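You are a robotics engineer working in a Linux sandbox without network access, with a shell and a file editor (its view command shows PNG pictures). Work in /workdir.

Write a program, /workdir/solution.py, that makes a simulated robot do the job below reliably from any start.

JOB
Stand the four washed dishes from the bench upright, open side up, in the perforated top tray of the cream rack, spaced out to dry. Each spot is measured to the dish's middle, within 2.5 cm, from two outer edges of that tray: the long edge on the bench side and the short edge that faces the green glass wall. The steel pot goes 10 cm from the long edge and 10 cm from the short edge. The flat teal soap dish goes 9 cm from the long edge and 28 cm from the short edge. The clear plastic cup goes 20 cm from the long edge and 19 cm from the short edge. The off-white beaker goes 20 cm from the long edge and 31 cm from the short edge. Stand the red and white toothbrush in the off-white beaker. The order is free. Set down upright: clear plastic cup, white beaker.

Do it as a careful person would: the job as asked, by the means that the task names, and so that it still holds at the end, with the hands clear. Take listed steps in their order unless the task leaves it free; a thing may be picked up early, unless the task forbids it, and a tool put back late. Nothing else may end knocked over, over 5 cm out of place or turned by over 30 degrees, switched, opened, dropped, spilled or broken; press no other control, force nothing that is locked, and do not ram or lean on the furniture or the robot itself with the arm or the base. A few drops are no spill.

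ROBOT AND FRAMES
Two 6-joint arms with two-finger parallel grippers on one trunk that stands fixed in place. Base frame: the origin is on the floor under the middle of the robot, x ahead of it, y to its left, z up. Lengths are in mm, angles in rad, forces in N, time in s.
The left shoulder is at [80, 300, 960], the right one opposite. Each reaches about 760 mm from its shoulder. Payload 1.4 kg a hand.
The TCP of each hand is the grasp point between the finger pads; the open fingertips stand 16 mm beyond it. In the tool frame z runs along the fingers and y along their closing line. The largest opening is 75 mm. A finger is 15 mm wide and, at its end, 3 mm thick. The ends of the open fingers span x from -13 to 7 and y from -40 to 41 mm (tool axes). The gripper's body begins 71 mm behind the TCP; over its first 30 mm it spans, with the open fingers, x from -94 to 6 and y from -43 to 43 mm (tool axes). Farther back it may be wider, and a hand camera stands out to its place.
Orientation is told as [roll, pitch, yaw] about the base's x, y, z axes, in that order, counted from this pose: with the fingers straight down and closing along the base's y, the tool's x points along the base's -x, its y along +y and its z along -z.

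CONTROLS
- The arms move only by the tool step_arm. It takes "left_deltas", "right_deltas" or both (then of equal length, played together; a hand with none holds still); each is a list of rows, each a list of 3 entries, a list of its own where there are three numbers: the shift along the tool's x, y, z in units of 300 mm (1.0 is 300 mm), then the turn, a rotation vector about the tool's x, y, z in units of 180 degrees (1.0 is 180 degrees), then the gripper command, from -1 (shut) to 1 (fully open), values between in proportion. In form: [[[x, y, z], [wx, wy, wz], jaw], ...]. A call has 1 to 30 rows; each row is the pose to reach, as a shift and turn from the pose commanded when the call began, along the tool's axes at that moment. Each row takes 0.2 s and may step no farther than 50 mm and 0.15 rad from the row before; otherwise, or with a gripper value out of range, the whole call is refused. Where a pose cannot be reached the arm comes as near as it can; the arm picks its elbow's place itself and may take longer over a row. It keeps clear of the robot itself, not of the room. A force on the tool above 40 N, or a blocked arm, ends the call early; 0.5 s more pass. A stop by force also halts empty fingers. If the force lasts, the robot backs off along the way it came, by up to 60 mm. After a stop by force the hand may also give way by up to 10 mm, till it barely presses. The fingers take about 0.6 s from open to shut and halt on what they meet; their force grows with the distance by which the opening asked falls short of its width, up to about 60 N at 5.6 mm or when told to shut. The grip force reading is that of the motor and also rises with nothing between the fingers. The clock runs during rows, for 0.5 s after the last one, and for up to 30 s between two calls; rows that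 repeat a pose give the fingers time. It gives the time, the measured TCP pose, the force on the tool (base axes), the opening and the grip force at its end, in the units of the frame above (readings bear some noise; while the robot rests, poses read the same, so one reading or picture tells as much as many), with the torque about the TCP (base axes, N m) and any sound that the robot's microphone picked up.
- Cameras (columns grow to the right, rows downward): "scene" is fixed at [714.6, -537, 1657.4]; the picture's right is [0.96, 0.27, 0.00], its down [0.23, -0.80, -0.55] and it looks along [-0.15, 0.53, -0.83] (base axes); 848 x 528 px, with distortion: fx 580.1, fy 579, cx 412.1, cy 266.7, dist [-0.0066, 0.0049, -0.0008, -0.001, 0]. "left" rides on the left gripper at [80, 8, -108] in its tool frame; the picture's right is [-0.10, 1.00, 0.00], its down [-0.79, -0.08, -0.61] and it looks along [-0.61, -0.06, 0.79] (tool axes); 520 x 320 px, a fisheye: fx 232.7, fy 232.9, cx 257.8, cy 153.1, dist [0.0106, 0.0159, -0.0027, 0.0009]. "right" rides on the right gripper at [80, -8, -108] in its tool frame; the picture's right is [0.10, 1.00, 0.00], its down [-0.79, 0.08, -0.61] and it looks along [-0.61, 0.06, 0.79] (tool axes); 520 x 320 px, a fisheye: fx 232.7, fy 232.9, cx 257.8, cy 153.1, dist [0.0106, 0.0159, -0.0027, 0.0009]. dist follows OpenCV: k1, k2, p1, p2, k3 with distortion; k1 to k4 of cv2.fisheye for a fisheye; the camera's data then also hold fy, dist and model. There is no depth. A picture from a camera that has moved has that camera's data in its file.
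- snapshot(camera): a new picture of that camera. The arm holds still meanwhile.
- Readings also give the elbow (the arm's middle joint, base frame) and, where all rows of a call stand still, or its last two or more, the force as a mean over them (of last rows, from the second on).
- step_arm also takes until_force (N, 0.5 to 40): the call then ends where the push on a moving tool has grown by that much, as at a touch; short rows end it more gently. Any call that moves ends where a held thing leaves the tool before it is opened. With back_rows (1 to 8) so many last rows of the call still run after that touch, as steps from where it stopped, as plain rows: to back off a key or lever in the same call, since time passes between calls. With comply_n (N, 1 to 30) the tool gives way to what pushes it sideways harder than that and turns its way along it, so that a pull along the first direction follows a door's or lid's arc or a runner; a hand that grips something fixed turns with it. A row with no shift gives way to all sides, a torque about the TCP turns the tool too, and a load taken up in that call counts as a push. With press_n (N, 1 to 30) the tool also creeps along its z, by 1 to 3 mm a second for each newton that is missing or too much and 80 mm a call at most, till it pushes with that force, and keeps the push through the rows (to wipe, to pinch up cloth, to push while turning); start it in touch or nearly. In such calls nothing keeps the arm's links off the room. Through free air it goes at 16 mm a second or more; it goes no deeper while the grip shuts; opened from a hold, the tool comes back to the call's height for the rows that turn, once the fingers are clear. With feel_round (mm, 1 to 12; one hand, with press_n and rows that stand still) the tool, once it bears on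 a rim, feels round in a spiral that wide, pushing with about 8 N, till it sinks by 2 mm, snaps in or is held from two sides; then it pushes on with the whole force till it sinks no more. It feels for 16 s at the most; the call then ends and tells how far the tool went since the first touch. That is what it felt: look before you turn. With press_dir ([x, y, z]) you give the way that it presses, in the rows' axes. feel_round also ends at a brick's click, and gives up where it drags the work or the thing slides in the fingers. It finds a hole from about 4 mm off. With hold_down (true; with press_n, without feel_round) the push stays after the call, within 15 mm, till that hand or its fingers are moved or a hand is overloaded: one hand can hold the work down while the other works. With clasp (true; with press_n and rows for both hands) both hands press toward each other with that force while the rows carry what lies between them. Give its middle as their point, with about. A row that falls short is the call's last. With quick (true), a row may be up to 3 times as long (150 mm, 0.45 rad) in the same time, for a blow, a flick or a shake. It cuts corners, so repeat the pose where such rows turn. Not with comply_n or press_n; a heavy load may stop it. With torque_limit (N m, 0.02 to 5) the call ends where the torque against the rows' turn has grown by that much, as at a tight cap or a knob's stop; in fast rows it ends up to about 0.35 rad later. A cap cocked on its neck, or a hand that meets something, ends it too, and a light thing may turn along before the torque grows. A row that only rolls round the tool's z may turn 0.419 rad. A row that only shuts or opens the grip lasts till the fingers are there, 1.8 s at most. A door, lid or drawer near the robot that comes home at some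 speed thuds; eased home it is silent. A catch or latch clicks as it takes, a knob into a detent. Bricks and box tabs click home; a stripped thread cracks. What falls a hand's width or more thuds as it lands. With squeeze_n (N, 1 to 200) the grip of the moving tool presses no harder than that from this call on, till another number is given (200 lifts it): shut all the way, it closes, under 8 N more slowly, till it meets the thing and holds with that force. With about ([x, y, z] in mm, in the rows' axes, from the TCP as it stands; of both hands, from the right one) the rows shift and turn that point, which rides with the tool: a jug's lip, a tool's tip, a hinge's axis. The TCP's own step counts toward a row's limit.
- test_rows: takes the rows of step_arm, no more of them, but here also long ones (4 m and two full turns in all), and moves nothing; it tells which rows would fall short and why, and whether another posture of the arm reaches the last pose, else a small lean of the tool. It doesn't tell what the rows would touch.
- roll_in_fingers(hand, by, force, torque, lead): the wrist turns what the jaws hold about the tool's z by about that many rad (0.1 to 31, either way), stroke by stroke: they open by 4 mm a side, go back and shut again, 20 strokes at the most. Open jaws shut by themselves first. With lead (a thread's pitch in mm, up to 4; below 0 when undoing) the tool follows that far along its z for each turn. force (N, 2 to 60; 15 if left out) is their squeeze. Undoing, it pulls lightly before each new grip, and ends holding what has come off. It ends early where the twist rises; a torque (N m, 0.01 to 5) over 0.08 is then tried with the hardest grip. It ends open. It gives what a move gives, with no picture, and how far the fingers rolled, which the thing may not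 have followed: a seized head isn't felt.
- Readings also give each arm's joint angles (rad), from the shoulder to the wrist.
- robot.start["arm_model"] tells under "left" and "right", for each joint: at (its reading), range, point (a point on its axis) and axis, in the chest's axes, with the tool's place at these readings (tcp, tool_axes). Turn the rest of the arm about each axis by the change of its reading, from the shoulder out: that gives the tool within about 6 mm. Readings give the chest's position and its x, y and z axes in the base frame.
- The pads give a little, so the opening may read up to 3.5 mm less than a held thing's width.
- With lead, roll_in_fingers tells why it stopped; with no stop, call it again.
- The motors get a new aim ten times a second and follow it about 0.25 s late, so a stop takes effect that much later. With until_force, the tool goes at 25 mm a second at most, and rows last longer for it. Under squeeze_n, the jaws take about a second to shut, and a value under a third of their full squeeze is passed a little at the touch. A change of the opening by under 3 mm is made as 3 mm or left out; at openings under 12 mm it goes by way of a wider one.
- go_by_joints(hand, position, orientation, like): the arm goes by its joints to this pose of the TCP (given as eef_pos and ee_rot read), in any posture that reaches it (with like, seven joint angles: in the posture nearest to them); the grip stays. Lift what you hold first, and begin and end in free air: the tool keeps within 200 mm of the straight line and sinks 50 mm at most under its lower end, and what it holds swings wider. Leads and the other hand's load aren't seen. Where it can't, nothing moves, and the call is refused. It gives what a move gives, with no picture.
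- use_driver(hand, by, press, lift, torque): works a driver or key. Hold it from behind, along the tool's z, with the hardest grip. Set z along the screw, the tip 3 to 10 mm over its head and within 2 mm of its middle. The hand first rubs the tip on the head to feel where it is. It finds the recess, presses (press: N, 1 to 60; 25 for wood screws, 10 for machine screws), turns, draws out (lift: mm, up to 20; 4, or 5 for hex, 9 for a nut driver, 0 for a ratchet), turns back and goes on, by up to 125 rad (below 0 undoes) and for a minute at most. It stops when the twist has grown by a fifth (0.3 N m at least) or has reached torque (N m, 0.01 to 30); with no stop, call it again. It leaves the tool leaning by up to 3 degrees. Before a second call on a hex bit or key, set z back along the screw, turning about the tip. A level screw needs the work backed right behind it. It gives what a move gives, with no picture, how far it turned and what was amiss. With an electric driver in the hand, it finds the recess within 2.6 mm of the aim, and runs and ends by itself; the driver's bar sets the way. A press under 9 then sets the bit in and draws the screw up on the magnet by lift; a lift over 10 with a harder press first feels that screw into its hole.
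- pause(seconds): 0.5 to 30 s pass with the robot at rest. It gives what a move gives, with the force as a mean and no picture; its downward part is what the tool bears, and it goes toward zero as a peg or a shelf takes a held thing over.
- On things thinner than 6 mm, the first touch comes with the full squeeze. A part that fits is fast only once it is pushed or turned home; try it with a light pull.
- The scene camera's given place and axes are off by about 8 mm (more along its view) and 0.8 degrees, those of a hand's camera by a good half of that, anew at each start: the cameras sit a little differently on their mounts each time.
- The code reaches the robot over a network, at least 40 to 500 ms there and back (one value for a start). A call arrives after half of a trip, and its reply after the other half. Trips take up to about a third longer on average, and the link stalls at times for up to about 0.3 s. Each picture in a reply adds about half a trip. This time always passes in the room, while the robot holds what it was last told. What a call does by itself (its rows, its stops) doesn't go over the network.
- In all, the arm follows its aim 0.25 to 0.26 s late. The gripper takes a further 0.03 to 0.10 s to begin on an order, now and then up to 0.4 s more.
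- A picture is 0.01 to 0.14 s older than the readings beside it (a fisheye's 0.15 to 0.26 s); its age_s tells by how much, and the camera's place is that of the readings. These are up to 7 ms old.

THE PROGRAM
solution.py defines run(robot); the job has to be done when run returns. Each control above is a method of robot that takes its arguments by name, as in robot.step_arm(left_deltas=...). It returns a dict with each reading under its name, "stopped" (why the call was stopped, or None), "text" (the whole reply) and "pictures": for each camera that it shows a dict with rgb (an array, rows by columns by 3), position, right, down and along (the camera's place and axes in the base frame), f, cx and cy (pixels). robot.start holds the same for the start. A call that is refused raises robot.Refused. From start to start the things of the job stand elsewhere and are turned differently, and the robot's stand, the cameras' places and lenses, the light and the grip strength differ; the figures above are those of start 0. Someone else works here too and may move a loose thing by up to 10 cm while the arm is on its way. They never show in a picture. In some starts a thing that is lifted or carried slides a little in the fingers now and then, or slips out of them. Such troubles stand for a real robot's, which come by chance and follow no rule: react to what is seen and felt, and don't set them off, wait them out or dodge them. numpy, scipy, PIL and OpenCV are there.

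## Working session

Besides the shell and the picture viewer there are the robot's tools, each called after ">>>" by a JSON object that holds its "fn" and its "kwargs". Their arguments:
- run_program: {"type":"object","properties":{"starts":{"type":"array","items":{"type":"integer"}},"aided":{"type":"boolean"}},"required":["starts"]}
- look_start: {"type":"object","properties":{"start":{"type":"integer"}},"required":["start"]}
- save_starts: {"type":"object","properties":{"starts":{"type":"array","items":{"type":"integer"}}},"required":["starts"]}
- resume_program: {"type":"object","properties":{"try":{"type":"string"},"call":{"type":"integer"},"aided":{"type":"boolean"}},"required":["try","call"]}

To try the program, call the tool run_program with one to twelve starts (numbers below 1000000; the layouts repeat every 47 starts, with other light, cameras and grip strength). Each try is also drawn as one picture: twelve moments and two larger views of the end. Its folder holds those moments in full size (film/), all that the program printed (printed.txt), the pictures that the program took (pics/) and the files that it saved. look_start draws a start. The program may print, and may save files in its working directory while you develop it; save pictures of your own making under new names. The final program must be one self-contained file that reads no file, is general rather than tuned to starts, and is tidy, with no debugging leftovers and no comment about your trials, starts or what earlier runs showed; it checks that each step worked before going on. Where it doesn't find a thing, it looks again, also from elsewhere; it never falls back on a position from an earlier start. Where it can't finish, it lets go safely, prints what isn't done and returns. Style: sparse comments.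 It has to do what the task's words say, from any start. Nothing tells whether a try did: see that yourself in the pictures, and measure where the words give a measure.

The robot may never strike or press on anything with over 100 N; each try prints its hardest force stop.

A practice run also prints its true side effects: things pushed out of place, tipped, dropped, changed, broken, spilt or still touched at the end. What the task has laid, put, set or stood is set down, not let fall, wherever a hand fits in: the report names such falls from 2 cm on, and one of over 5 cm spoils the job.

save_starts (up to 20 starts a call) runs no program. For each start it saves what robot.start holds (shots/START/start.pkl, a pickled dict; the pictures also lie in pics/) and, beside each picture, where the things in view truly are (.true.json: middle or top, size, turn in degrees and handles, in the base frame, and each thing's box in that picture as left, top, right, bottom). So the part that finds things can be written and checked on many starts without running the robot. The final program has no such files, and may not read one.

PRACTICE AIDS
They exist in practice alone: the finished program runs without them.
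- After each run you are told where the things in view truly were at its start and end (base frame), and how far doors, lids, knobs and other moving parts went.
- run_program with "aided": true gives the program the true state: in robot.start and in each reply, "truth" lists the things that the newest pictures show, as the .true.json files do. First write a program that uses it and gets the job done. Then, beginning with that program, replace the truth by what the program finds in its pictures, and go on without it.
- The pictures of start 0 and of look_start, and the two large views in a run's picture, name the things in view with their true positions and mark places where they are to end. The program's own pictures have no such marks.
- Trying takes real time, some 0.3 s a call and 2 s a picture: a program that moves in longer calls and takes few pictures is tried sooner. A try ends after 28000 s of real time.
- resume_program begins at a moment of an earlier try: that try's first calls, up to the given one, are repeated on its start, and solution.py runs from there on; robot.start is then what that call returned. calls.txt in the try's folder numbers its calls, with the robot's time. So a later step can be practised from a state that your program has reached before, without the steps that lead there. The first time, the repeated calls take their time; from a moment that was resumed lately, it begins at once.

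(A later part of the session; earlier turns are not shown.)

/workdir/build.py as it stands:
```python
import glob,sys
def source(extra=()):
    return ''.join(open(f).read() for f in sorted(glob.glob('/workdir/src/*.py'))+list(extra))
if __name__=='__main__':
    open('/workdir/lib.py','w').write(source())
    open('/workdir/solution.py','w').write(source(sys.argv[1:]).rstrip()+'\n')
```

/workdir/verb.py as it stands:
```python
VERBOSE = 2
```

>>> {"fn": "resume_program", "kwargs": {"try": "014_start1052", "call": 101, "aided": true}}

```text
start 1052: the program ran to its end; ended at 319 s after 95 calls; force stops 0; side effects: none; picture: runs/020_start1052/film.png
truly, at the start (base frame, mm): steel pot middle [678.0, -260.0, 826.0], turned -90.0 degrees; top rack tray top [390.0, -50.0, 820.0], turned -90.0 degrees; soap dish middle [747.0, 241.0, 808.0], turned -90.0 degrees; clear dosing cup middle [647.0, -110.0, 835.0], turned -90.0 degrees; white beaker middle [668.0, 53.0, 843.0], turned 103.0 degrees; old toothbrush middle [665.0, -47.0, 805.0], turned -90.0 degrees; yellow bench drawer middle [754.0, -347.0, 669.0], slid to 0.0 (shut 0.0, open 330.0); green bench drawer middle [754.0, 200.0, 669.0], slid to 0.0 (shut 0.0, open 330.0)
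truly, at the end (base frame, mm): steel pot middle [678.0, -260.0, 826.0], turned -90.0 degrees; top rack tray top [390.0, -50.0, 820.0], turned -90.0 degrees; soap dish middle [437.0, 35.0, 828.0], turned -91.0 degrees; clear dosing cup middle [323.0, -53.0, 855.0], turned -71.0 degrees; white beaker middle [330.0, 62.0, 863.0], turned 66.0 degrees; old toothbrush middle [334.0, 39.0, 902.0], turned 77.0 degrees
truly, parts that move: yellow bench drawer slides from 0 (shut) to 330 (open) mm: 0 at the start, 0 to 0 on the way, 0 at the end; green bench drawer slides from 0 (shut) to 330 (open) mm: 0 at the start, 0 to 0 on the way, 0 at the end
#95 Not in place: steel pot
#95 time 224 cpu 32
```

```bash
cd /workdir; cat > res_cfg.py <<'EOF'

RES = ('014_start1052', 75)
ROUNDS = 2
DROP = (X, 50, [0, 0, 15])
EOF
python3 build.py verb.py dbg.py res_cfg.py resume.py
```

```text
(no output)
```

>>> {"fn": "resume_program", "kwargs": {"try": "014_start1052", "call": 75, "aided": true}}

```text
start 1052: the program ran to its end; ended at 223 s after 64 calls; force stops 0; side effects: none; picture: runs/021_start1052/film.png
truly, at the start (base frame, mm): steel pot middle [678.0, -260.0, 826.0], turned -90.0 degrees; top rack tray top [390.0, -50.0, 820.0], turned -90.0 degrees; soap dish middle [747.0, 241.0, 808.0], turned -90.0 degrees; clear dosing cup middle [647.0, -110.0, 835.0], turned -90.0 degrees; white beaker middle [668.0, 53.0, 843.0], turned 103.0 degrees; old toothbrush middle [665.0, -47.0, 805.0], turned -90.0 degrees; yellow bench drawer middle [754.0, -347.0, 669.0], slid to 0.0 (shut 0.0, open 330.0); green bench drawer middle [754.0, 200.0, 669.0], slid to 0.0 (shut 0.0, open 330.0)
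truly, at the end (base frame, mm): steel pot middle [678.0, -260.0, 826.0], turned -90.0 degrees; top rack tray top [390.0, -50.0, 820.0], turned -90.0 degrees; soap dish middle [437.0, 35.0, 828.0], turned -91.0 degrees; clear dosing cup middle [322.0, -48.0, 855.0], turned -30.0 degrees; white beaker middle [330.0, 66.0, 863.0], turned 74.0 degrees; old toothbrush middle [663.0, -46.0, 805.0], turned -92.0 degrees; frosted sliding door middle [61.0, -777.0, 1021.0], slid to 650.0 (shut 0.0, open 650.0)
truly, parts that move: yellow bench drawer slides from 0 (shut) to 330 (open) mm: 0 at the start, 0 to 0 on the way, 0 at the end; green bench drawer slides from 0 (shut) to 330 (open) mm: 0 at the start, 0 to 0 on the way, 0 at the end; frosted sliding door slides from 0 (shut) to 650 (open) mm: 650 at the start, 650 to 650 on the way, 650 at the end
#64 Not in place: toothbrush, steel pot
#64 time 140 cpu 21
```

```bash
cd /workdir && grep -v send runs/021_start1052/dbg.txt | sed 's/.*\((.cup.,[^)]*)\).*/SURVEY \1/' | cut -c1-170 | head -40; cat > res_cfg.py <<'EOF'

RES = ('014_start1052', 79)
ROUNDS = 2
DROP = (X, 50, [0, -30, 10])
EOF
python3 build.py verb.py dbg.py res_cfg.py resume.py
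```

```text
#2 grip 75.0 gap 74.9 F 0.0 miss [1.6 0.9 8.2]
#5 unchanged 0.68 [-0.0, 0.0, 0.0]
SURVEY ('cup', [223.0, -155.0, 2.0], 'err [-1.5 -1.6 -0.6] tilt 84/83')
#5 PLAN clear cup ('right', 'firm True open 75.0 place 0.0 tilt 58 askew 0', [-0.0, 0.0, 49.0])
#9 fit 1 clear cup q 0.47 seen 9 ev 3.5 moved [ 3.7 -0.6 -0.2  0.1 -0.  -0. ] err [-2.  -1.1 -4.3] tilt 84/83
#9 fit 1 clear cup q 0.30 seen 19 ev 3.0 moved [ 2.6 -6.9 -0.5 -1.6 -0.   0.2] err [ 0.8 -7.  -3.5] tilt 84/83
#12 fit 1 clear cup q 0.54 seen 8 ev 3.9 moved [-0.2  0.4 -0.8 -0.4 -0.   0. ] err [-1.  -1.3 -4.1] tilt 84/83
#12 fit 1 clear cup q 0.32 seen 17 ev 3.3 moved [-1.  -9.2 -0.5  0.7  0.  -0.1] err [  1.5 -10.   -0. ] tilt 84/83
#18 grip 0 gap 56.4 F 11.9 miss [2.6 6.9 0.9]
#22 fit 2 clear cup q 0.45 seen 21 ev 7.0 moved [ 1.1 -1.5  2.9 -0.2  0.1  4.9] err [-0.6 -1.9 -2.8] tilt 84/84
#22 fit 2 clear cup q 0.46 seen 21 ev 7.0 moved [ 1.  -1.8  3.  -0.3  0.3  5.3] err [-0.7 -1.8 -2.7] tilt 84/84
#26 fit 2 clear cup q 0.48 seen 24 ev 8.6 moved [-4.2  2.4  1.4  2.4  3.8 -0.2] err [-2.1 -0.7 -1.1] tilt 1/4
#26 fit 2 clear cup q 0.50 seen 25 ev 9.4 moved [-5.5  2.4  1.4  2.7  4.9  9.4] err [-1.6 -1.  -1.1] tilt 1/5
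#32 down [-2.4  1.  -0.6]
#33 grip 75.0 gap 74.9 F 0.1 miss [-1.  -0.5 -0.3]
SURVEY ('cup', [-68.0, 2.0, 0.0], 'err [0.4 0.1 0.2] tilt 0/0')
#37 PLAN beaker ('left', 'firm True open 75.0 place 0.0 tilt 45 askew 0', [-1.0, 0.0, 54.0])
#41 fit 1 beaker q 0.49 seen 29 ev 10.5 moved [ 2.6 -0.8 -1.4  0.   0.   0. ] err [ 3.  -1.2 -2.1] tilt 0/0
#44 fit 1 beaker q 0.45 seen 29 ev 9.4 moved [1.9 1.9 1.6 0.  0.  0. ] err [ 4.9  0.7 -0.6] tilt 0/0
#47 grip 0 gap 58.1 F 14.0 miss [-0.5 -1.1 -4.9]
#50 fit 2 beaker q 0.47 seen 19 ev 6.6 moved [ 3.2 -1.3  7.8  0.6 -1.5  0.9] err [13.3  2.9  3.5] tilt 1/1
#50 fit 2 beaker q 0.47 seen 19 ev 6.7 moved [ 3.3 -1.4  7.8  0.6 -1.3  4.3] err [13.6  2.7  3.5] tilt 1/1
#54 fit 2 beaker q 0.40 seen 23 ev 6.2 moved [ 1.5 -2.5  0.3  0.6 -0.2  0.2] err [-2.8 -1.1 -0.3] tilt 1/1
#54 fit 2 beaker q 0.38 seen 25 ev 6.1 moved [ 1.  -2.3 -0.1  1.3  1.1  4.3] err [-2.6 -1.7 -0.8] tilt 1/2
#59 down [ 2.6 -2.2  1.8]
#60 grip 75.0 gap 74.9 F 0.2 miss [ 0.5 -0.9  0.8]
SURVEY ('cup', [-68.0, 2.0, 0.0], 'err [0.2 0.1 0.2] tilt 0/0')
#64 Not in place: toothbrush, steel pot
#64 time 140 cpu 21
```

>>> {"fn": "resume_program", "kwargs": {"try": "014_start1052", "call": 79, "aided": true}}

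```text
start 1052: the program ran to its end; ended at 242 s after 67 calls; force stops 0; side effects: none; picture: runs/022_start1052/film.png
truly, at the start (base frame, mm): steel pot middle [678.0, -260.0, 826.0], turned -90.0 degrees; top rack tray top [390.0, -50.0, 820.0], turned -90.0 degrees; soap dish middle [747.0, 241.0, 808.0], turned -90.0 degrees; clear dosing cup middle [647.0, -110.0, 835.0], turned -90.0 degrees; white beaker middle [668.0, 53.0, 843.0], turned 103.0 degrees; old toothbrush middle [665.0, -47.0, 805.0], turned -90.0 degrees; yellow bench drawer middle [754.0, -347.0, 669.0], slid to 0.0 (shut 0.0, open 330.0); green bench drawer middle [754.0, 200.0, 669.0], slid to 0.0 (shut 0.0, open 330.0)
truly, at the end (base frame, mm): steel pot middle [678.0, -260.0, 826.0], turned -90.0 degrees; top rack tray top [390.0, -50.0, 820.0], turned -90.0 degrees; soap dish middle [437.0, 35.0, 828.0], turned -91.0 degrees; clear dosing cup middle [325.0, -50.0, 855.0], turned -42.0 degrees; white beaker middle [333.0, 68.0, 863.0], turned 33.0 degrees; old toothbrush middle [341.0, 45.0, 902.0], turned 84.0 degrees
truly, parts that move: yellow bench drawer slides from 0 (shut) to 330 (open) mm: 0 at the start, 0 to 0 on the way, 0 at the end; green bench drawer slides from 0 (shut) to 330 (open) mm: 0 at the start, 0 to 0 on the way, 0 at the end
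#67 Not in place: steel pot
#67 time 129 cpu 20
```

```bash
cd /workdir && grep -v send runs/022_start1052/dbg.txt | sed 's/.*\((.cup.,[^)]*)\).*/SURVEY \1/' | cut -c1-170 | head -40
```

```text
#2 grip 75.0 gap 74.9 F 0.0 miss [-2.8  0.6  1.6]
#5 unchanged 0.62 [-0.0, 0.0, 0.0]
SURVEY ('cup', [-65.0, 0.0, 0.0], 'err [0.2 0.2 0.2] tilt 0/0')
#5 PLAN beaker ('left', 'firm True open 75.0 place 0.0 tilt 45 askew 0', [-1.0, 0.0, 54.0])
#9 fit 1 beaker q 0.48 seen 29 ev 10.3 moved [ 3.2 -0.1  0.4  0.   0.   0. ] err [ 3.6 -0.5 -0.4] tilt 0/0
#12 fit 1 beaker q 0.48 seen 29 ev 10.3 moved [1.2 1.5 0.5 0.  0.  0. ] err [4.8 1.  0.2] tilt 0/0
#15 grip 0 gap 58.7 F 11.3 miss [ 0.3 -0.3 -3. ]
#18 fit 2 beaker q 0.44 seen 20 ev 6.3 moved [ 3.6 -1.2  4.8  1.5 -1.6  0.4] err [14.   3.1  2.6] tilt 1/2
#18 fit 2 beaker q 0.44 seen 20 ev 6.3 moved [ 3.6 -1.1  4.7  1.7 -1.3  0.2] err [14.2  3.1  2.5] tilt 1/2
#22 fit 2 beaker q 0.37 seen 25 ev 5.9 moved [ 1.  -2.3  0.1  0.   0.5  0.5] err [-4.2 -0.1 -1.4] tilt 1/1
#22 fit 2 beaker q 0.37 seen 25 ev 5.9 moved [ 1.3 -1.7 -0.2  1.3  0.8 -1.8] err [-4.3 -0.7 -1.7] tilt 1/2
#28 down [ 0.2 -1.  -0.6]
#29 grip 75.0 gap 74.6 F 0.0 miss [-1.   0.3 -1.3]
SURVEY ('cup', [-65.0, 1.0, 0.0], 'err [0.4 0.5 0.2] tilt 0/0')
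#33 PLAN toothbrush ('right', 'firm True open 34 place 3.5 tilt 40 askew 0', [-40.0, 0.0, 17.0])
#37 fit 1 toothbrush q 0.43 seen 12 ev 4.0 moved [2.2 2.5 3.6 0.  0.  0.1] err [2.  1.5 3.6] tilt 90/90
#40 fit 1 toothbrush q 0.45 seen 10 ev 3.6 moved [-1.9 -4.5 -2.3  0.   0.   0.3] err [ 0.1 -3.   1.4] tilt 90/90
#47 down [-0.9 -0.3 -3.8]
#48 grip 0 gap 6.3 F 31.9 miss [0.9 0.6 0.7]
#51 fit 2 toothbrush q 0.54 seen 14 ev 6.3 moved [ 1.1  0.1  2.   0.1  0.8 -0.8] err [-0.  -0.1  0.8] tilt 89/88
#51 fit 2 toothbrush q 0.53 seen 15 ev 6.5 moved [ 1.7 -0.2  2.6  1.1  0.3 -1.1] err [ 0.6 -0.5  1.5] tilt 89/89
#55 fit 2 toothbrush q 0.50 seen 16 ev 6.2 moved [ 4.1 -0.2 -1.5 -0.   0.4 -0.4] err [-1.3  3.  -0.3] tilt 7/8
#55 fit 2 toothbrush q 0.49 seen 15 ev 5.8 moved [ 5.  -0.1 -1.8 -0.4  0.3 -0.6] err [-1.1  2.9 -1.2] tilt 7/8
#62 down [-0.   0.4 -0.4]
#63 grip 34 gap 34.3 F 0.1 miss [-0.7 -0.1 -0. ]
SURVEY ('cup', [-65.0, -0.0, 0.0], 'err [-0.2 -0.3  0.2] tilt 0/0')
#67 Not in place: steel pot
#67 time 129 cpu 20
```

```bash
cd /workdir && ls && wc -l src/*
```

```text
__pycache__
an1.pkl
an1.py
an2.py
an3.py
an4.py
an5.py
build.py
cal.pkl
cams.pkl
dbg.py
dbg.txt
ed.py
geo.py
ik.py
kin.py
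lat.py
lib.py
lib_old.py
logs.py
pics
res_cfg.py
resume.py
runs
sheet.py
shots
solution.py
src
start0
strip.py
t_24.py
t_cal.py
t_cal2.py
t_dims.py
t_dims2.py
t_dish.py
t_dish2.py
t_fake.py
t_find.py
t_fing.py
t_fing2.py
t_fr.py
t_fr2.py
t_id.py
t_id2.py
t_lie.py
t_lie2.py
t_moves.py
t_order.py
t_plan.py
t_pres.py
t_reach.py
t_reach2.py
t_reach3.py
t_reach4.py
t_search.py
t_slide.py
t_surv.py
t_surv0.py
t_tip.py
t_tip2.py
t_tray.py
t_var.py
t_vp.py
v
verb.py
x_fric.py
  165 src/a_geometry.py
  199 src/b_camera.py
  147 src/c_things.py
  165 src/d_finding.py
  176 src/e_arm.py
   65 src/f_room.py
  173 src/g_grasps.py
   47 src/h_calibration.py
  324 src/i_job.py
 1461 total
```

```bash
cd /workdir && cat build.py && cat src/a_geometry.py src/b_camera.py src/c_things.py
```

```text
import glob,sys
def source(extra=()):
    return ''.join(open(f).read() for f in sorted(glob.glob('/workdir/src/*.py'))+list(extra))
if __name__=='__main__':
    open('/workdir/lib.py','w').write(source())
    open('/workdir/solution.py','w').write(source(sys.argv[1:]).rstrip()+'\n')
"""Stand the washed dishes in the rack's top tray and the toothbrush in the beaker.

The holes in the tray serve as a calibration target for the cameras and both arms. The things are found
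by fitting their outlines to the pictures, and each grasp is chosen so that the hand is clear both where
it takes the thing and where it sets it down. Lengths are in mm; poses are 4x4 matrices in the base frame.
"""
import collections
import contextlib
import copy
import itertools

import cv2
import numpy as np
from scipy import ndimage
from scipy.optimize import least_squares
from scipy.spatial.transform import Rotation

X, Y, Z = range(3)
BENCH_Z, TRAY_Z, RIM_Z = 800.0, 820.0, 851.0
TRAY_HALF = np.array([133.0, 190.0])
BENCH_EDGE = 162.0
HOLE_PITCH = 10.5
HOLES = np.array([(i, j) for i in range(-9, 10) for j in range(-14, 15) if (i + j) % 2 == 0])


# ---------------------------------------------------------------- poses

def shift(*xyz):
    offset = np.stack(np.broadcast_arrays(*xyz), -1) if len(xyz) == 3 else np.asarray(xyz[0], float)
    pose = np.tile(np.eye(4), offset.shape[:-1] + (1, 1))
    pose[..., :3, 3] = offset
    return pose


def turn(axis, angle):
    angle = np.asarray(angle, float)
    i, j = (axis + 1) % 3, (axis + 2) % 3
    pose = np.tile(np.eye(4), angle.shape + (1, 1))
    pose[..., i, i] = pose[..., j, j] = np.cos(angle)
    pose[..., j, i] = np.sin(angle)
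    pose[..., i, j] = -np.sin(angle)
    return pose


def twist(vector):
    """The pose of a shift (first three entries) and a rotation vector (last three)."""
    pose = shift(vector[..., :3])
    pose[..., :3, :3] = Rotation.from_rotvec(vector[..., 3:]).as_matrix()
    return pose


def untwist(pose):
    return np.concatenate([pose[..., :3, 3], Rotation.from_matrix(pose[..., :3, :3]).as_rotvec()], -1)


def inverse(pose):
    back = np.tile(np.eye(4), pose.shape[:-2] + (1, 1))
    back[..., :3, :3] = np.swapaxes(pose[..., :3, :3], -1, -2)
    back[..., :3, 3] = -(back[..., :3, :3] @ pose[..., :3, 3:])[..., 0]
    return back


def apply(pose, points):
    return points @ np.swapaxes(pose[..., :3, :3], -1, -2) + pose[..., None, :3, 3]


def origin(pose):
    return pose[..., :3, 3]


def heading(pose):
    return np.arctan2(pose[..., 1, 0], pose[..., 0, 0])


def norm(vectors):
    return np.sqrt((vectors * vectors).sum(-1))


def ramp(value, low, high):
    return np.clip((value - low) / (high - low), 0, 1)


def grid(*axes):
    return np.stack(np.meshgrid(*axes, indexing="ij"), -1).reshape(-1, len(axes)).astype(float)


# ---------------------------------------------------------------- arm model

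UPPER_ARM, FOREARM, FOREARM_BEND = 264.0, np.hypot(245, 60), np.arctan2(60, 245)
FINGERS_DOWN = np.diag([-1.0, 1.0, -1.0, 1.0])
WRIST_TO_TOOL = turn(Y, np.pi / 2) @ shift(44, 0, 166.3)
JOINT_LOW = np.array([-2.3, -1.45, 0.42, -1.46, -1.44, -1.98])
JOINT_HIGH = np.array([2.3, 1.95, 2.95, 1.46, 1.44, 1.98])
OPEN = 75.0
TIP = 16.5


def link_frames(side, q):
    """Shoulder, elbow, forearm's end, wrist and tool for joints (swing, shoulder, elbow, pitch, yaw, roll)."""
    shoulder = shift(60, 300 * side, 960) @ turn(Z, q[..., 0]) @ shift(20, 0, 0) @ turn(Y, q[..., 1])
    elbow = shoulder @ shift(0, 0, UPPER_ARM) @ turn(Y, q[..., 2] - np.pi / 2)
    end = elbow @ shift(245, 0, 60) @ turn(Y, q[..., 3])
    wrist = end @ shift(74, 0, 0) @ turn(Z, q[..., 4]) @ turn(X, q[..., 5])
    return shoulder, elbow, end, wrist, wrist @ WRIST_TO_TOOL


def forward(side, q):
    return link_frames(side, q)[-1]


def solve_joints(side, tool):
    """Joints for a tool pose; out of reach the elbow comes out nearly straight, which is past its limit."""
    wrist = tool @ inverse(WRIST_TO_TOOL)
    x, y, z = np.moveaxis(origin(wrist) - [60, 300 * side, 960], -1, 0)
    swing = np.arctan2(y, x)
    axes = turn(Z, -swing) @ wrist
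    pitch = np.arctan2(-axes[..., 2, 0], axes[..., 0, 0])
    out, up = np.hypot(x, y) - 20 - 74 * np.cos(pitch), z + 74 * np.sin(pitch)
    bend = np.arccos(np.clip((out ** 2 + up ** 2 - UPPER_ARM ** 2 - FOREARM ** 2) / (2 * UPPER_ARM * FOREARM), -1, 0.993))
    shoulder = np.arctan2(out, up) - np.arctan2(FOREARM * np.sin(bend), UPPER_ARM + FOREARM * np.cos(bend))
    elbow = bend + FOREARM_BEND
    return np.stack([swing, shoulder, elbow, pitch - shoulder - elbow + np.pi / 2,
                     np.arcsin(np.clip(axes[..., 1, 0], -1, 1)), np.arctan2(-axes[..., 1, 2], axes[..., 1, 1])], -1)


def finger_balls():
    """Balls (x, y, z, radius) that fill one wedge-shaped finger, y counted from its pad."""
    balls = []
    for z in (15, 12, 8, 3, -3, -10, -18, -27, -37, -48):
        radius = np.interp(z, [-50, -10, TIP], [13.5, 3.0, 1.5])
        pad = np.interp(z, [-55, -10], [3, 0])
        back = np.interp(z, [-48, -42, TIP], [-94, -63, -7])
        count = int((7 - back) / max(2.2 * radius, 6)) + 1
        balls += [(x, pad + radius, z, radius) for x in np.linspace(7 - radius, back + radius, count)]
    return np.array(balls)


FINGER = finger_balls()
PALM = np.array([(x, y, -74, 14) for x in (-81, -56, -32, -8) for y in (-32, 0, 32)]
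                + [(-44, 0, -102, 30), (-44, 0, -135, 30), (-44, 0, -166, 34), (-82, 0, -95, 18)], float)


def hand_balls(side, gap, camera=True):
    finger = FINGER + [0, gap / 2, 0, 0]
    stalk = [(x, 5 * side, -122, 7) for x in (0, 16, 32, 48, 64)] + [(84, 8 * side, -121, 17)]
    return np.vstack([finger, finger * [1, -1, 1, 1], PALM] + ([stalk] if camera else []))


LINK_BALLS = [np.array(balls, float) for balls in (
    [(0, 0, z, 42) for z in (0, 55, 110, 165, 220, 264)],
    [(x, 0, min(x, 60), 38) for x in (45, 95, 145, 195)],
    [(0, 0, 0, 42), (74, 0, 55, 42)])]


def placed(pose, balls):
    radii = np.broadcast_to(balls[:, 3:], pose.shape[:-2] + (len(balls), 1))
    return np.concatenate([apply(pose, balls[:, :3]), radii], -1)


def arm_balls(side, q, gap, upper_arm=False):
    frames = link_frames(side, q)
    parts = [placed(frame, balls) for frame, balls in zip(frames, LINK_BALLS)][0 if upper_arm else 1:]
    return np.concatenate(parts + [placed(frames[-1], hand_balls(side, gap))], -2)


# ---------------------------------------------------------------- pictures

WALLS = np.vstack([grid(np.linspace(-132, 132, 34), [-189, 189], np.arange(-9, 27, 7), [5]),
                   grid([-132, 132], np.linspace(-189, 189, 48), np.arange(-9, 27, 7), [5])])


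class View:
    """A picture with its camera. Channels: log brightness, warmth and greenness."""

    def __init__(self, picture):
        self.pose = shift(picture["position"])
        axes = np.array([picture["right"], picture["down"], picture["along"]], float).T
        self.pose[:3, :3] = Rotation.from_matrix(axes).as_matrix()
        self.focal = np.array([picture["f"], picture.get("fy", picture["f"])])
        self.centre = np.array([picture["cx"], picture["cy"]])
        self.dist = np.array(picture["dist"], float)
        self.fisheye = picture["model"] == "fisheye"
        red, green, blue = np.moveaxis(np.log(picture["rgb"].astype(np.float32) + 12), -1, 0)
        self.channels = np.dstack([(red + green + blue) / 3, red - blue, green - (red + blue) / 2])
        self.edge_maps, self.changed = {}, 1
        self.clear = np.zeros(red.shape, np.uint8)
        self.clear[2:-2, 2:-2] = 1
        if self.fisheye:
            rows, columns = np.indices(red.shape)
            self.clear[np.hypot(columns - self.centre[0], rows - self.centre[1]) > 1.08 * self.focal[0]] = 0

    def at(self, pose):
        view = copy.copy(self)
        view.pose = pose
        return view

    def project(self, points):
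        local = (points - origin(self.pose)) @ self.pose[:3, :3]
        x, y, z = np.moveaxis(local, -1, 0)
        if self.fisheye:
            off_axis = np.hypot(x, y) + 1e-9
            angle = np.minimum(np.arctan2(off_axis, z), 1.6)
            scale = angle * np.polyval([*self.dist[::-1], 1], angle * angle) / off_axis
            return np.stack([x * scale, y * scale], -1) * self.focal + self.centre
        k1, k2, p1, p2, k3 = self.dist
        x, y = (np.clip(value / np.maximum(z, 1), -1.5, 1.5) for value in (x, y))
        r2 = x * x + y * y
        scale = np.polyval([k3, k2, k1, 1], r2)
        return np.stack([x * scale + 2 * p1 * x * y + p2 * (r2 + 2 * x * x),
                         y * scale + 2 * p2 * x * y + p1 * (r2 + 2 * y * y)], -1) * self.focal + self.centre

    def sample(self, image, pixels):
        flat = pixels.reshape(-1, pixels.shape[-2], 2).astype(np.float32)
        values = cv2.remap(image, flat, None, cv2.INTER_LINEAR)
        return values.reshape(pixels.shape[:-1] + image.shape[2:])

    def edges(self, blur, shading):
        """Gradients across and down the picture, scaled so that every clear edge peaks near one."""
        if (blur, shading) not in self.edge_maps:
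            smooth = cv2.GaussianBlur(self.channels, (0, 0), blur) * np.float32([shading, 2.5, 2])
            across, down = (cv2.Sobel(smooth, -1, *order, scale=1 / 8) for order in ((1, 0), (0, 1)))
            window = np.ones((2 * round(2 * blur) + 1,) * 2, np.uint8)
            scale = cv2.dilate(np.sqrt((across ** 2 + down ** 2).sum(-1)), window)[..., None] + 0.022 / blur
            self.edge_maps[blur, shading] = across / scale, down / scale
        return self.edge_maps[blur, shading]

    def compare(self, earlier):
        """Mark where the picture differs from an earlier one of the same camera."""
        change = cv2.GaussianBlur(self.channels - earlier.channels, (0, 0), 1.0)
        change = norm((change - np.median(change, (0, 1))) * np.float32([1, 2.5, 2]))
        self.changed = np.maximum(ramp(cv2.dilate(change, np.ones((3, 3), np.uint8)), 0.06, 0.12), 1 - earlier.clear)

    def sees(self, points):
        return self.sample(self.clear, self.project(points)) > 0

    def hide(self, balls, margin=2.0):
        """Leave out the part of the picture that these balls cover."""
        self.clear = self.clear.copy()
        local = apply(inverse(self.pose), balls[:, :3])
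        size = self.focal[0] * (1.25 * balls[:, 3] + margin) / (norm(local) if self.fisheye else local[:, Z])
        for pixel, radius, depth in zip(self.project(balls[:, :3]), size, local[:, Z]):
            if depth > 20:
                cv2.circle(self.clear, tuple(np.round(pixel).astype(int).tolist()), int(radius + 1), 0, -1)
        return self

    def hide_thing(self, thing, pose):
        self.clear = self.clear.copy()
        outline = cv2.convexHull(self.project(apply(pose, thing.balls[:, :3])).round().astype(np.int32))
        cv2.fillConvexPoly(self.clear, outline, 0)
        cv2.polylines(self.clear, [outline], True, 0, 7)
        return self

    def facing(self, target, tray, things):
        """A copy without the tray's walls and the things that stand in front of this point."""
        view, eye = self.at(self.pose), origin(self.pose)
        walls = placed(tray, WALLS)
        view.hide(walls[norm(walls[:, :3] - eye) < norm(target - eye) - 10], 0.5)
        for thing, pose in things.items():
            if norm(apply(pose, thing.anchor[None])[0] - eye) < norm(target - eye):
                view.hide_thing(thing, pose)
        return view


# ---------------------------------------------------------------- the tray as a calibration target

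def dark_spots(view, tray, reach):
    """Centres, in the plane of the tray's floor, of the round dark spots within reach of its middle."""
    steps = np.arange(-reach, reach + 1.0)
    pixels = view.project(apply(tray, grid(steps, steps, [0]))).reshape(len(steps), len(steps), 2)
    plane = view.sample(view.channels[..., 0] - 0.3 * view.channels[..., 1], pixels)
    fine = cv2.GaussianBlur(plane, (0, 0), 2.3)
    depth = cv2.GaussianBlur(plane, (0, 0), 5) - fine
    xx, yy, xy = (cv2.Sobel(fine, -1, *order) for order in ((0, 2), (2, 0), (1, 1)))
    is_round = np.hypot(xx - yy, 2 * xy) < 0.55 * (xx + yy)
    peaks = (depth == ndimage.maximum_filter(depth, 9)) & (depth > 0.015) & is_round
    i, j = np.nonzero((peaks & (view.sample(view.clear, pixels) > 0))[1:-1, 1:-1]) + np.ones((2, 1), int)

    def vertex(before, after):
        return (before - after) / (2 * (before + after - 2 * depth[i, j]) - 1e-9)

    return np.stack([steps[i] + vertex(depth[i - 1, j], depth[i + 1, j]),
                     steps[j] + vertex(depth[i, j - 1], depth[i, j + 1]), 0 * i], -1)


def nearest_holes(spots):
    diagonal = np.round(spots[:, :2] @ [[1, 1], [1, -1]] / (2 * HOLE_PITCH))
    holes = diagonal @ [[1, 1], [1, -1]]
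    return holes, norm(spots[:, :2] - holes * HOLE_PITCH)


def on_floor(holes):
    return np.c_[holes * HOLE_PITCH, np.zeros(len(holes))]


def register(view, tray):
    """The camera's pose in the tray's frame and the number of holes that speak for it, or None."""
    spots = dark_spots(view, tray, 235)
    if len(spots) < 40:
        return None
    apart = norm(spots[:, None] - spots)
    in_lattice = (abs(apart - 1.41 * HOLE_PITCH) < 2.8).sum(1) >= 4
    seed = np.argmax((apart[:, in_lattice] < 45).sum(1) * in_lattice - 0.04 * norm(spots))
    given = view.at(inverse(tray) @ view.pose)
    pixels, rays = given.project(spots), spots - origin(given.pose)
    start = shift(on_floor(nearest_holes(spots)[0])[seed] - spots[seed]) @ given.pose
    rays = rays @ start[:3, :3]

    def pairs(change):
        pose = start @ twist(change)
        down = rays @ pose[:3, :3].T
        return nearest_holes(origin(pose) - down * (pose[Z, 3] / down[:, Z:]))

    spread = np.array([8, 8, 12, 0.015, 0.015, 0.015]) * (4 if view.fisheye else 1)
    change = np.zeros(6)
    for radius in (25, 35, 50, 70, 100, 150, 500, 500):
        holes, miss = pairs(change)
        used = (apart[seed] < radius) & (miss < (4 if radius < 60 else 2.5))
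        if used.sum() < 4:
            return None
        change = least_squares(
            lambda c: np.r_[2 * (view.at(start @ twist(c)).project(on_floor(holes[used])) - pixels[used]).ravel(),
                            c / spread], change, loss="soft_l1", x_scale=spread).x
    holes, miss = pairs(change)
    found = {tuple(hole) for hole in holes[miss < 2].astype(int)}

    def support(step):
        """The lattice repeats, so its outermost rows have to tell which hole is which."""
        pose = shift(*step * HOLE_PITCH, 0) @ start @ twist(change)
        floor = on_floor(HOLES)
        at_rim = floor + (origin(pose) - floor) * (RIM_Z - TRAY_Z) / pose[Z, 3]
        visible = view.at(pose).sees(floor) & (abs(at_rim[:, :2]) < TRAY_HALF - 8).all(1)
        hit = np.array([tuple(hole) in found for hole in HOLES - step])
        return hit.sum() - 0.6 * (visible & ~hit).sum(), pose

    steps = [np.array(step) for step in itertools.product(range(-5, 6), repeat=2) if sum(step) % 2 == 0]
    votes, pose = max(map(support, steps), key=lambda result: result[0])
    return (pose, votes) if votes > 60 else None


def find_tray(view):
    """The tray's pose: its x points across the long edge to the bench, its y away from the green wall."""
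    area = shift(430, 0, TRAY_Z)
    spots = dark_spots(view, area, 430)[:, :2]
    links = spots[:, None] - spots
    neighbours = abs(norm(links) - 1.41 * HOLE_PITCH) < 1.3
    inner = neighbours.sum(1) >= 4
    if inner.sum() < 20:
        return None
    links = links[inner][neighbours[inner]]
    yaw = np.angle(-np.exp(4j * np.arctan2(links[:, 1], links[:, 0])).sum()) / 4
    middle = area @ shift(*np.median(spots[inner], 0), 0)
    fits = []
    for quarter in (-1, 0, 1):
        guess = middle @ turn(Z, yaw + quarter * np.pi / 2)
        fit = register(view, guess) if guess[:2, X] @ origin(guess)[:2] > 0 else None
        if fit:
            fits.append(fit)
    if not fits:
        return None
    seen = view.pose @ inverse(max(fits, key=lambda fit: fit[1])[0])
    ray = origin(seen) - origin(view.pose)
    return shift(origin(seen) + ray * (TRAY_Z - seen[Z, 3]) / ray[Z]) @ turn(Z, heading(seen))


# ---------------------------------------------------------------- the things

RUN = 4


class Tub:
    """An open vessel. Its plan is a rectangle (half sides: core) grown by a radius; its origin is under its middle."""

    shading = 1.0

    def __init__(self, name, height, top, foot, lip, spot, tint, squeeze, core=(0, 0), tinted=(0.3, 0.7)):
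        self.name, self.height, self.top, self.foot, self.lip = name, height, top, foot, lip
        self.spot, self.tint, self.squeeze, self.core = spot, tint, squeeze, np.array(core, float)
        self.is_round = not any(core)
        self.flare = np.arctan2(top - foot, height)
        self.anchor = np.array([0, 0, height / 2])
        self.size = top + norm(self.core)
        self.body = np.vstack([self.ring(12, share * self.radius(z), z)[0] for share in tinted
                               for z in (0.3 * height, 0.75 * height)])
        shell = [self.ring(24, self.radius(z) - 3, z)[0] for z in np.linspace(3, height - 3, 2 + int(height > 30))]
        self.balls = np.c_[np.vstack(shell), np.full(24 * len(shell), 3.0)]
        self.rests = turn(Z, np.radians([0] if self.is_round else np.arange(0, 180, 9)))
        on_its_side = shift(-height / 2, 0, foot) @ turn(Y, np.pi / 2 - self.flare)
        self.tipped = turn(Z, np.radians(np.arange(0, 360, 12))) @ on_its_side if height > self.size else []

    def radius(self, z):
        return self.foot + (self.top - self.foot) * np.clip(z / self.height, 0, 1)

    def ring(self, count, radius, z):
        """Points round the vessel and the outward directions there."""
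        angle = (np.arange(count) + 0.5) * 2 * np.pi / count
        far = np.stack([np.cos(angle), np.sin(angle)], -1) * (self.core + self.top) * 1.1
        core = np.clip(far, -self.core, self.core)
        outward = (far - core) / norm(far - core)[:, None]
        return np.c_[core + radius * outward, np.full(count, z)], np.c_[outward, np.zeros(count)]

    def outline(self, eye):
        """Runs of points on the edges seen from the eye, and their directions, in the vessel's frame."""
        rim, outward = (part.reshape(-1, RUN, 3) for part in self.ring(64, self.top, self.height))
        foot = self.ring(64, self.foot, 1.0)[0].reshape(-1, RUN, 3)
        facing = ((eye - rim) * (outward - [0, 0, np.tan(self.flare)])).sum((1, 2)) > 0
        along = np.cross([0, 0, 1], outward)
        if not self.is_round:
            near = ((eye - rim) * outward).sum((1, 2)) > 0
            outer = np.where(near[:, None, None], rim - [0, 0, 4], rim - [0, 0, 1.5])
            return np.vstack([outer, rim - self.lip * outward - [0, 0, 1]]), np.vstack([along, along])
        into, under = eye[Z] > self.height, eye[Z] < 0
        points = [(rim - into * facing[:, None, None] * self.lip * outward)[facing | into], foot[facing | under]]
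        directions = [along[facing | into], along[facing | under]]
        grazing = self.foot + eye[Z] * np.tan(self.flare)
        if norm(eye[:2]) > 1.05 * abs(grazing):
            for sign in (-1, 1):
                angle = np.arctan2(eye[Y], eye[X]) + sign * np.arccos(grazing / norm(eye[:2]))
                z = np.linspace(0.1, 0.92, 3 * RUN) * self.height
                side = np.stack([self.radius(z) * np.cos(angle), self.radius(z) * np.sin(angle), z], -1)
                points.append(side.reshape(-1, RUN, 3))
                directions.append(np.gradient(side, axis=0).reshape(-1, RUN, 3))
        return np.vstack(points), np.vstack(directions)

    def distance(self, points, hollow=False):
        beside = norm(np.maximum(abs(points[..., :2]) - self.core, 0)) - self.radius(points[..., Z])
        if hollow:
            beside = np.where(points[..., Z] > 3, abs(beside + self.lip / 2) - self.lip / 2, beside)
        above = abs(points[..., Z] - self.height / 2) - self.height / 2
        return np.hypot(np.maximum(beside, 0), np.maximum(above, 0)) + np.minimum(np.maximum(beside, above), 0)


class Brush:
    """The toothbrush lying along x, head at -x; its origin is under its middle."""

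    name, is_round, height, size, shading, squeeze = "toothbrush", False, 10.0, 88.0, 0.4, 25
    axis_z = 4.7
    anchor = np.array([14.5, 0, axis_z])
    head = grid(np.linspace(-83, -63, 6), [2], [axis_z])
    body = np.vstack([grid(np.linspace(0, 29, 8), [0], [axis_z]), head])
    balls = np.c_[grid(np.linspace(-82, 83, 16), [0], [axis_z]), np.full(16, axis_z)]
    rests, tipped = turn(Z, np.radians(np.arange(0, 360, 4))) @ shift(-anchor[X], 0, 0), []

    @staticmethod
    def tint(light, warm, green):
        return ramp(warm, 0.03, 0.15) * ramp(-green, 0.04, 0.14)

    def outline(self, eye):
        across = np.array([0, self.axis_z - eye[Z], eye[Y]])
        across /= norm(across)
        points, directions = [], []
        for start, end, aside, radius in ((-84, -62, 4, 7), (-55, -8, 0, 3), (0, 13, 0, 4.7), (17, 30, 0, 4.7), (38, 82, 0, 4.5)):
            for sign in (-1, 1):
                points.append(grid(np.linspace(start, end, RUN), [aside], [self.axis_z]) + sign * radius * across)
                directions.append(np.tile([1.0, 0, 0], (RUN, 1)))
        for x in (-87, -59, -3, 32, 87):
            points.append([x, 0, self.axis_z] + np.linspace(-2.5, 2.5, RUN)[:, None] * across)
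            directions.append(np.tile(across, (RUN, 1)))
        return np.array(points), np.array(directions)

    def distance(self, points, hollow=False):
        return norm(np.maximum(abs(points - [0, 0, self.axis_z]) - [82, 0, 0], 0)) - 6


class Clutter:
    """Stands for whatever may be on the bench or in the tray without having been seen."""

    size = 50.0

    def distance(self, points):
        return points[..., Z] - 2 * self.size


class Fingers:
    """The open fingers as the hand's own camera sees them, in the tool's frame."""

    shading = 1.0
    corners = np.array([(-55, 3.7, -34.5), (-34, 1.9, -12), (-7, 0.7, TIP), (7, 0.3, TIP), (7, 2.2, TIP),
                        (7, 7.3, -13.5), (7, 18.8, -40.5), (7, 22.6, -50.5)]) + [0, OPEN / 2, 0]

    def outline(self, eye):
        points = self.corners[:-1, None] + np.linspace(0.15, 0.85, RUN)[:, None] * np.diff(self.corners, axis=0)[:, None]
        points = np.vstack([points, points * [1, -1, 1]])
        directions = np.gradient(points, axis=1)
        return points, directions / norm(directions)[..., None]


def dark_steel(light, warm, green):
    return ramp(-light, 0.25, 0.55) * ramp(warm, -0.03, 0.01) * ramp(-warm, -0.28, -0.18) * ramp(-green, -0.08, -0.04)


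def teal(light, warm, green):
    return ramp(-warm, 0.1, 0.18) * ramp(green, 0.02, 0.05) * ramp(warm, -0.55, -0.42)


def faint_blue(light, warm, green):
    return ramp(-warm, 0.015, 0.045) * ramp(warm, -0.18, -0.12)


def off_white(light, warm, green):
    return ramp(warm, 0.03, 0.08) * ramp(-warm, -0.35, -0.25) * ramp(green, -0.02, 0.01)


POT = Tub("steel pot", 51.5, 68, 64, 1.5, (100, 100), dark_steel, squeeze=50, tinted=(0.92, 0.97))
DISH = Tub("soap dish", 17, 30, 24, 5, (90, 280), teal, squeeze=25, core=(12.7, 31.8))
CUP = Tub("clear cup", 70.5, 30.5, 22.3, 0.5, (200, 190), faint_blue, squeeze=7)
BEAKER = Tub("beaker", 84.5, 29, 26.3, 1.5, (200, 310), off_white, squeeze=15)
BRUSH = Brush()
THINGS = (DISH, CUP, BEAKER, BRUSH, POT)
UNSEEN = {Clutter(): shift(0, 0, BENCH_Z)}
```

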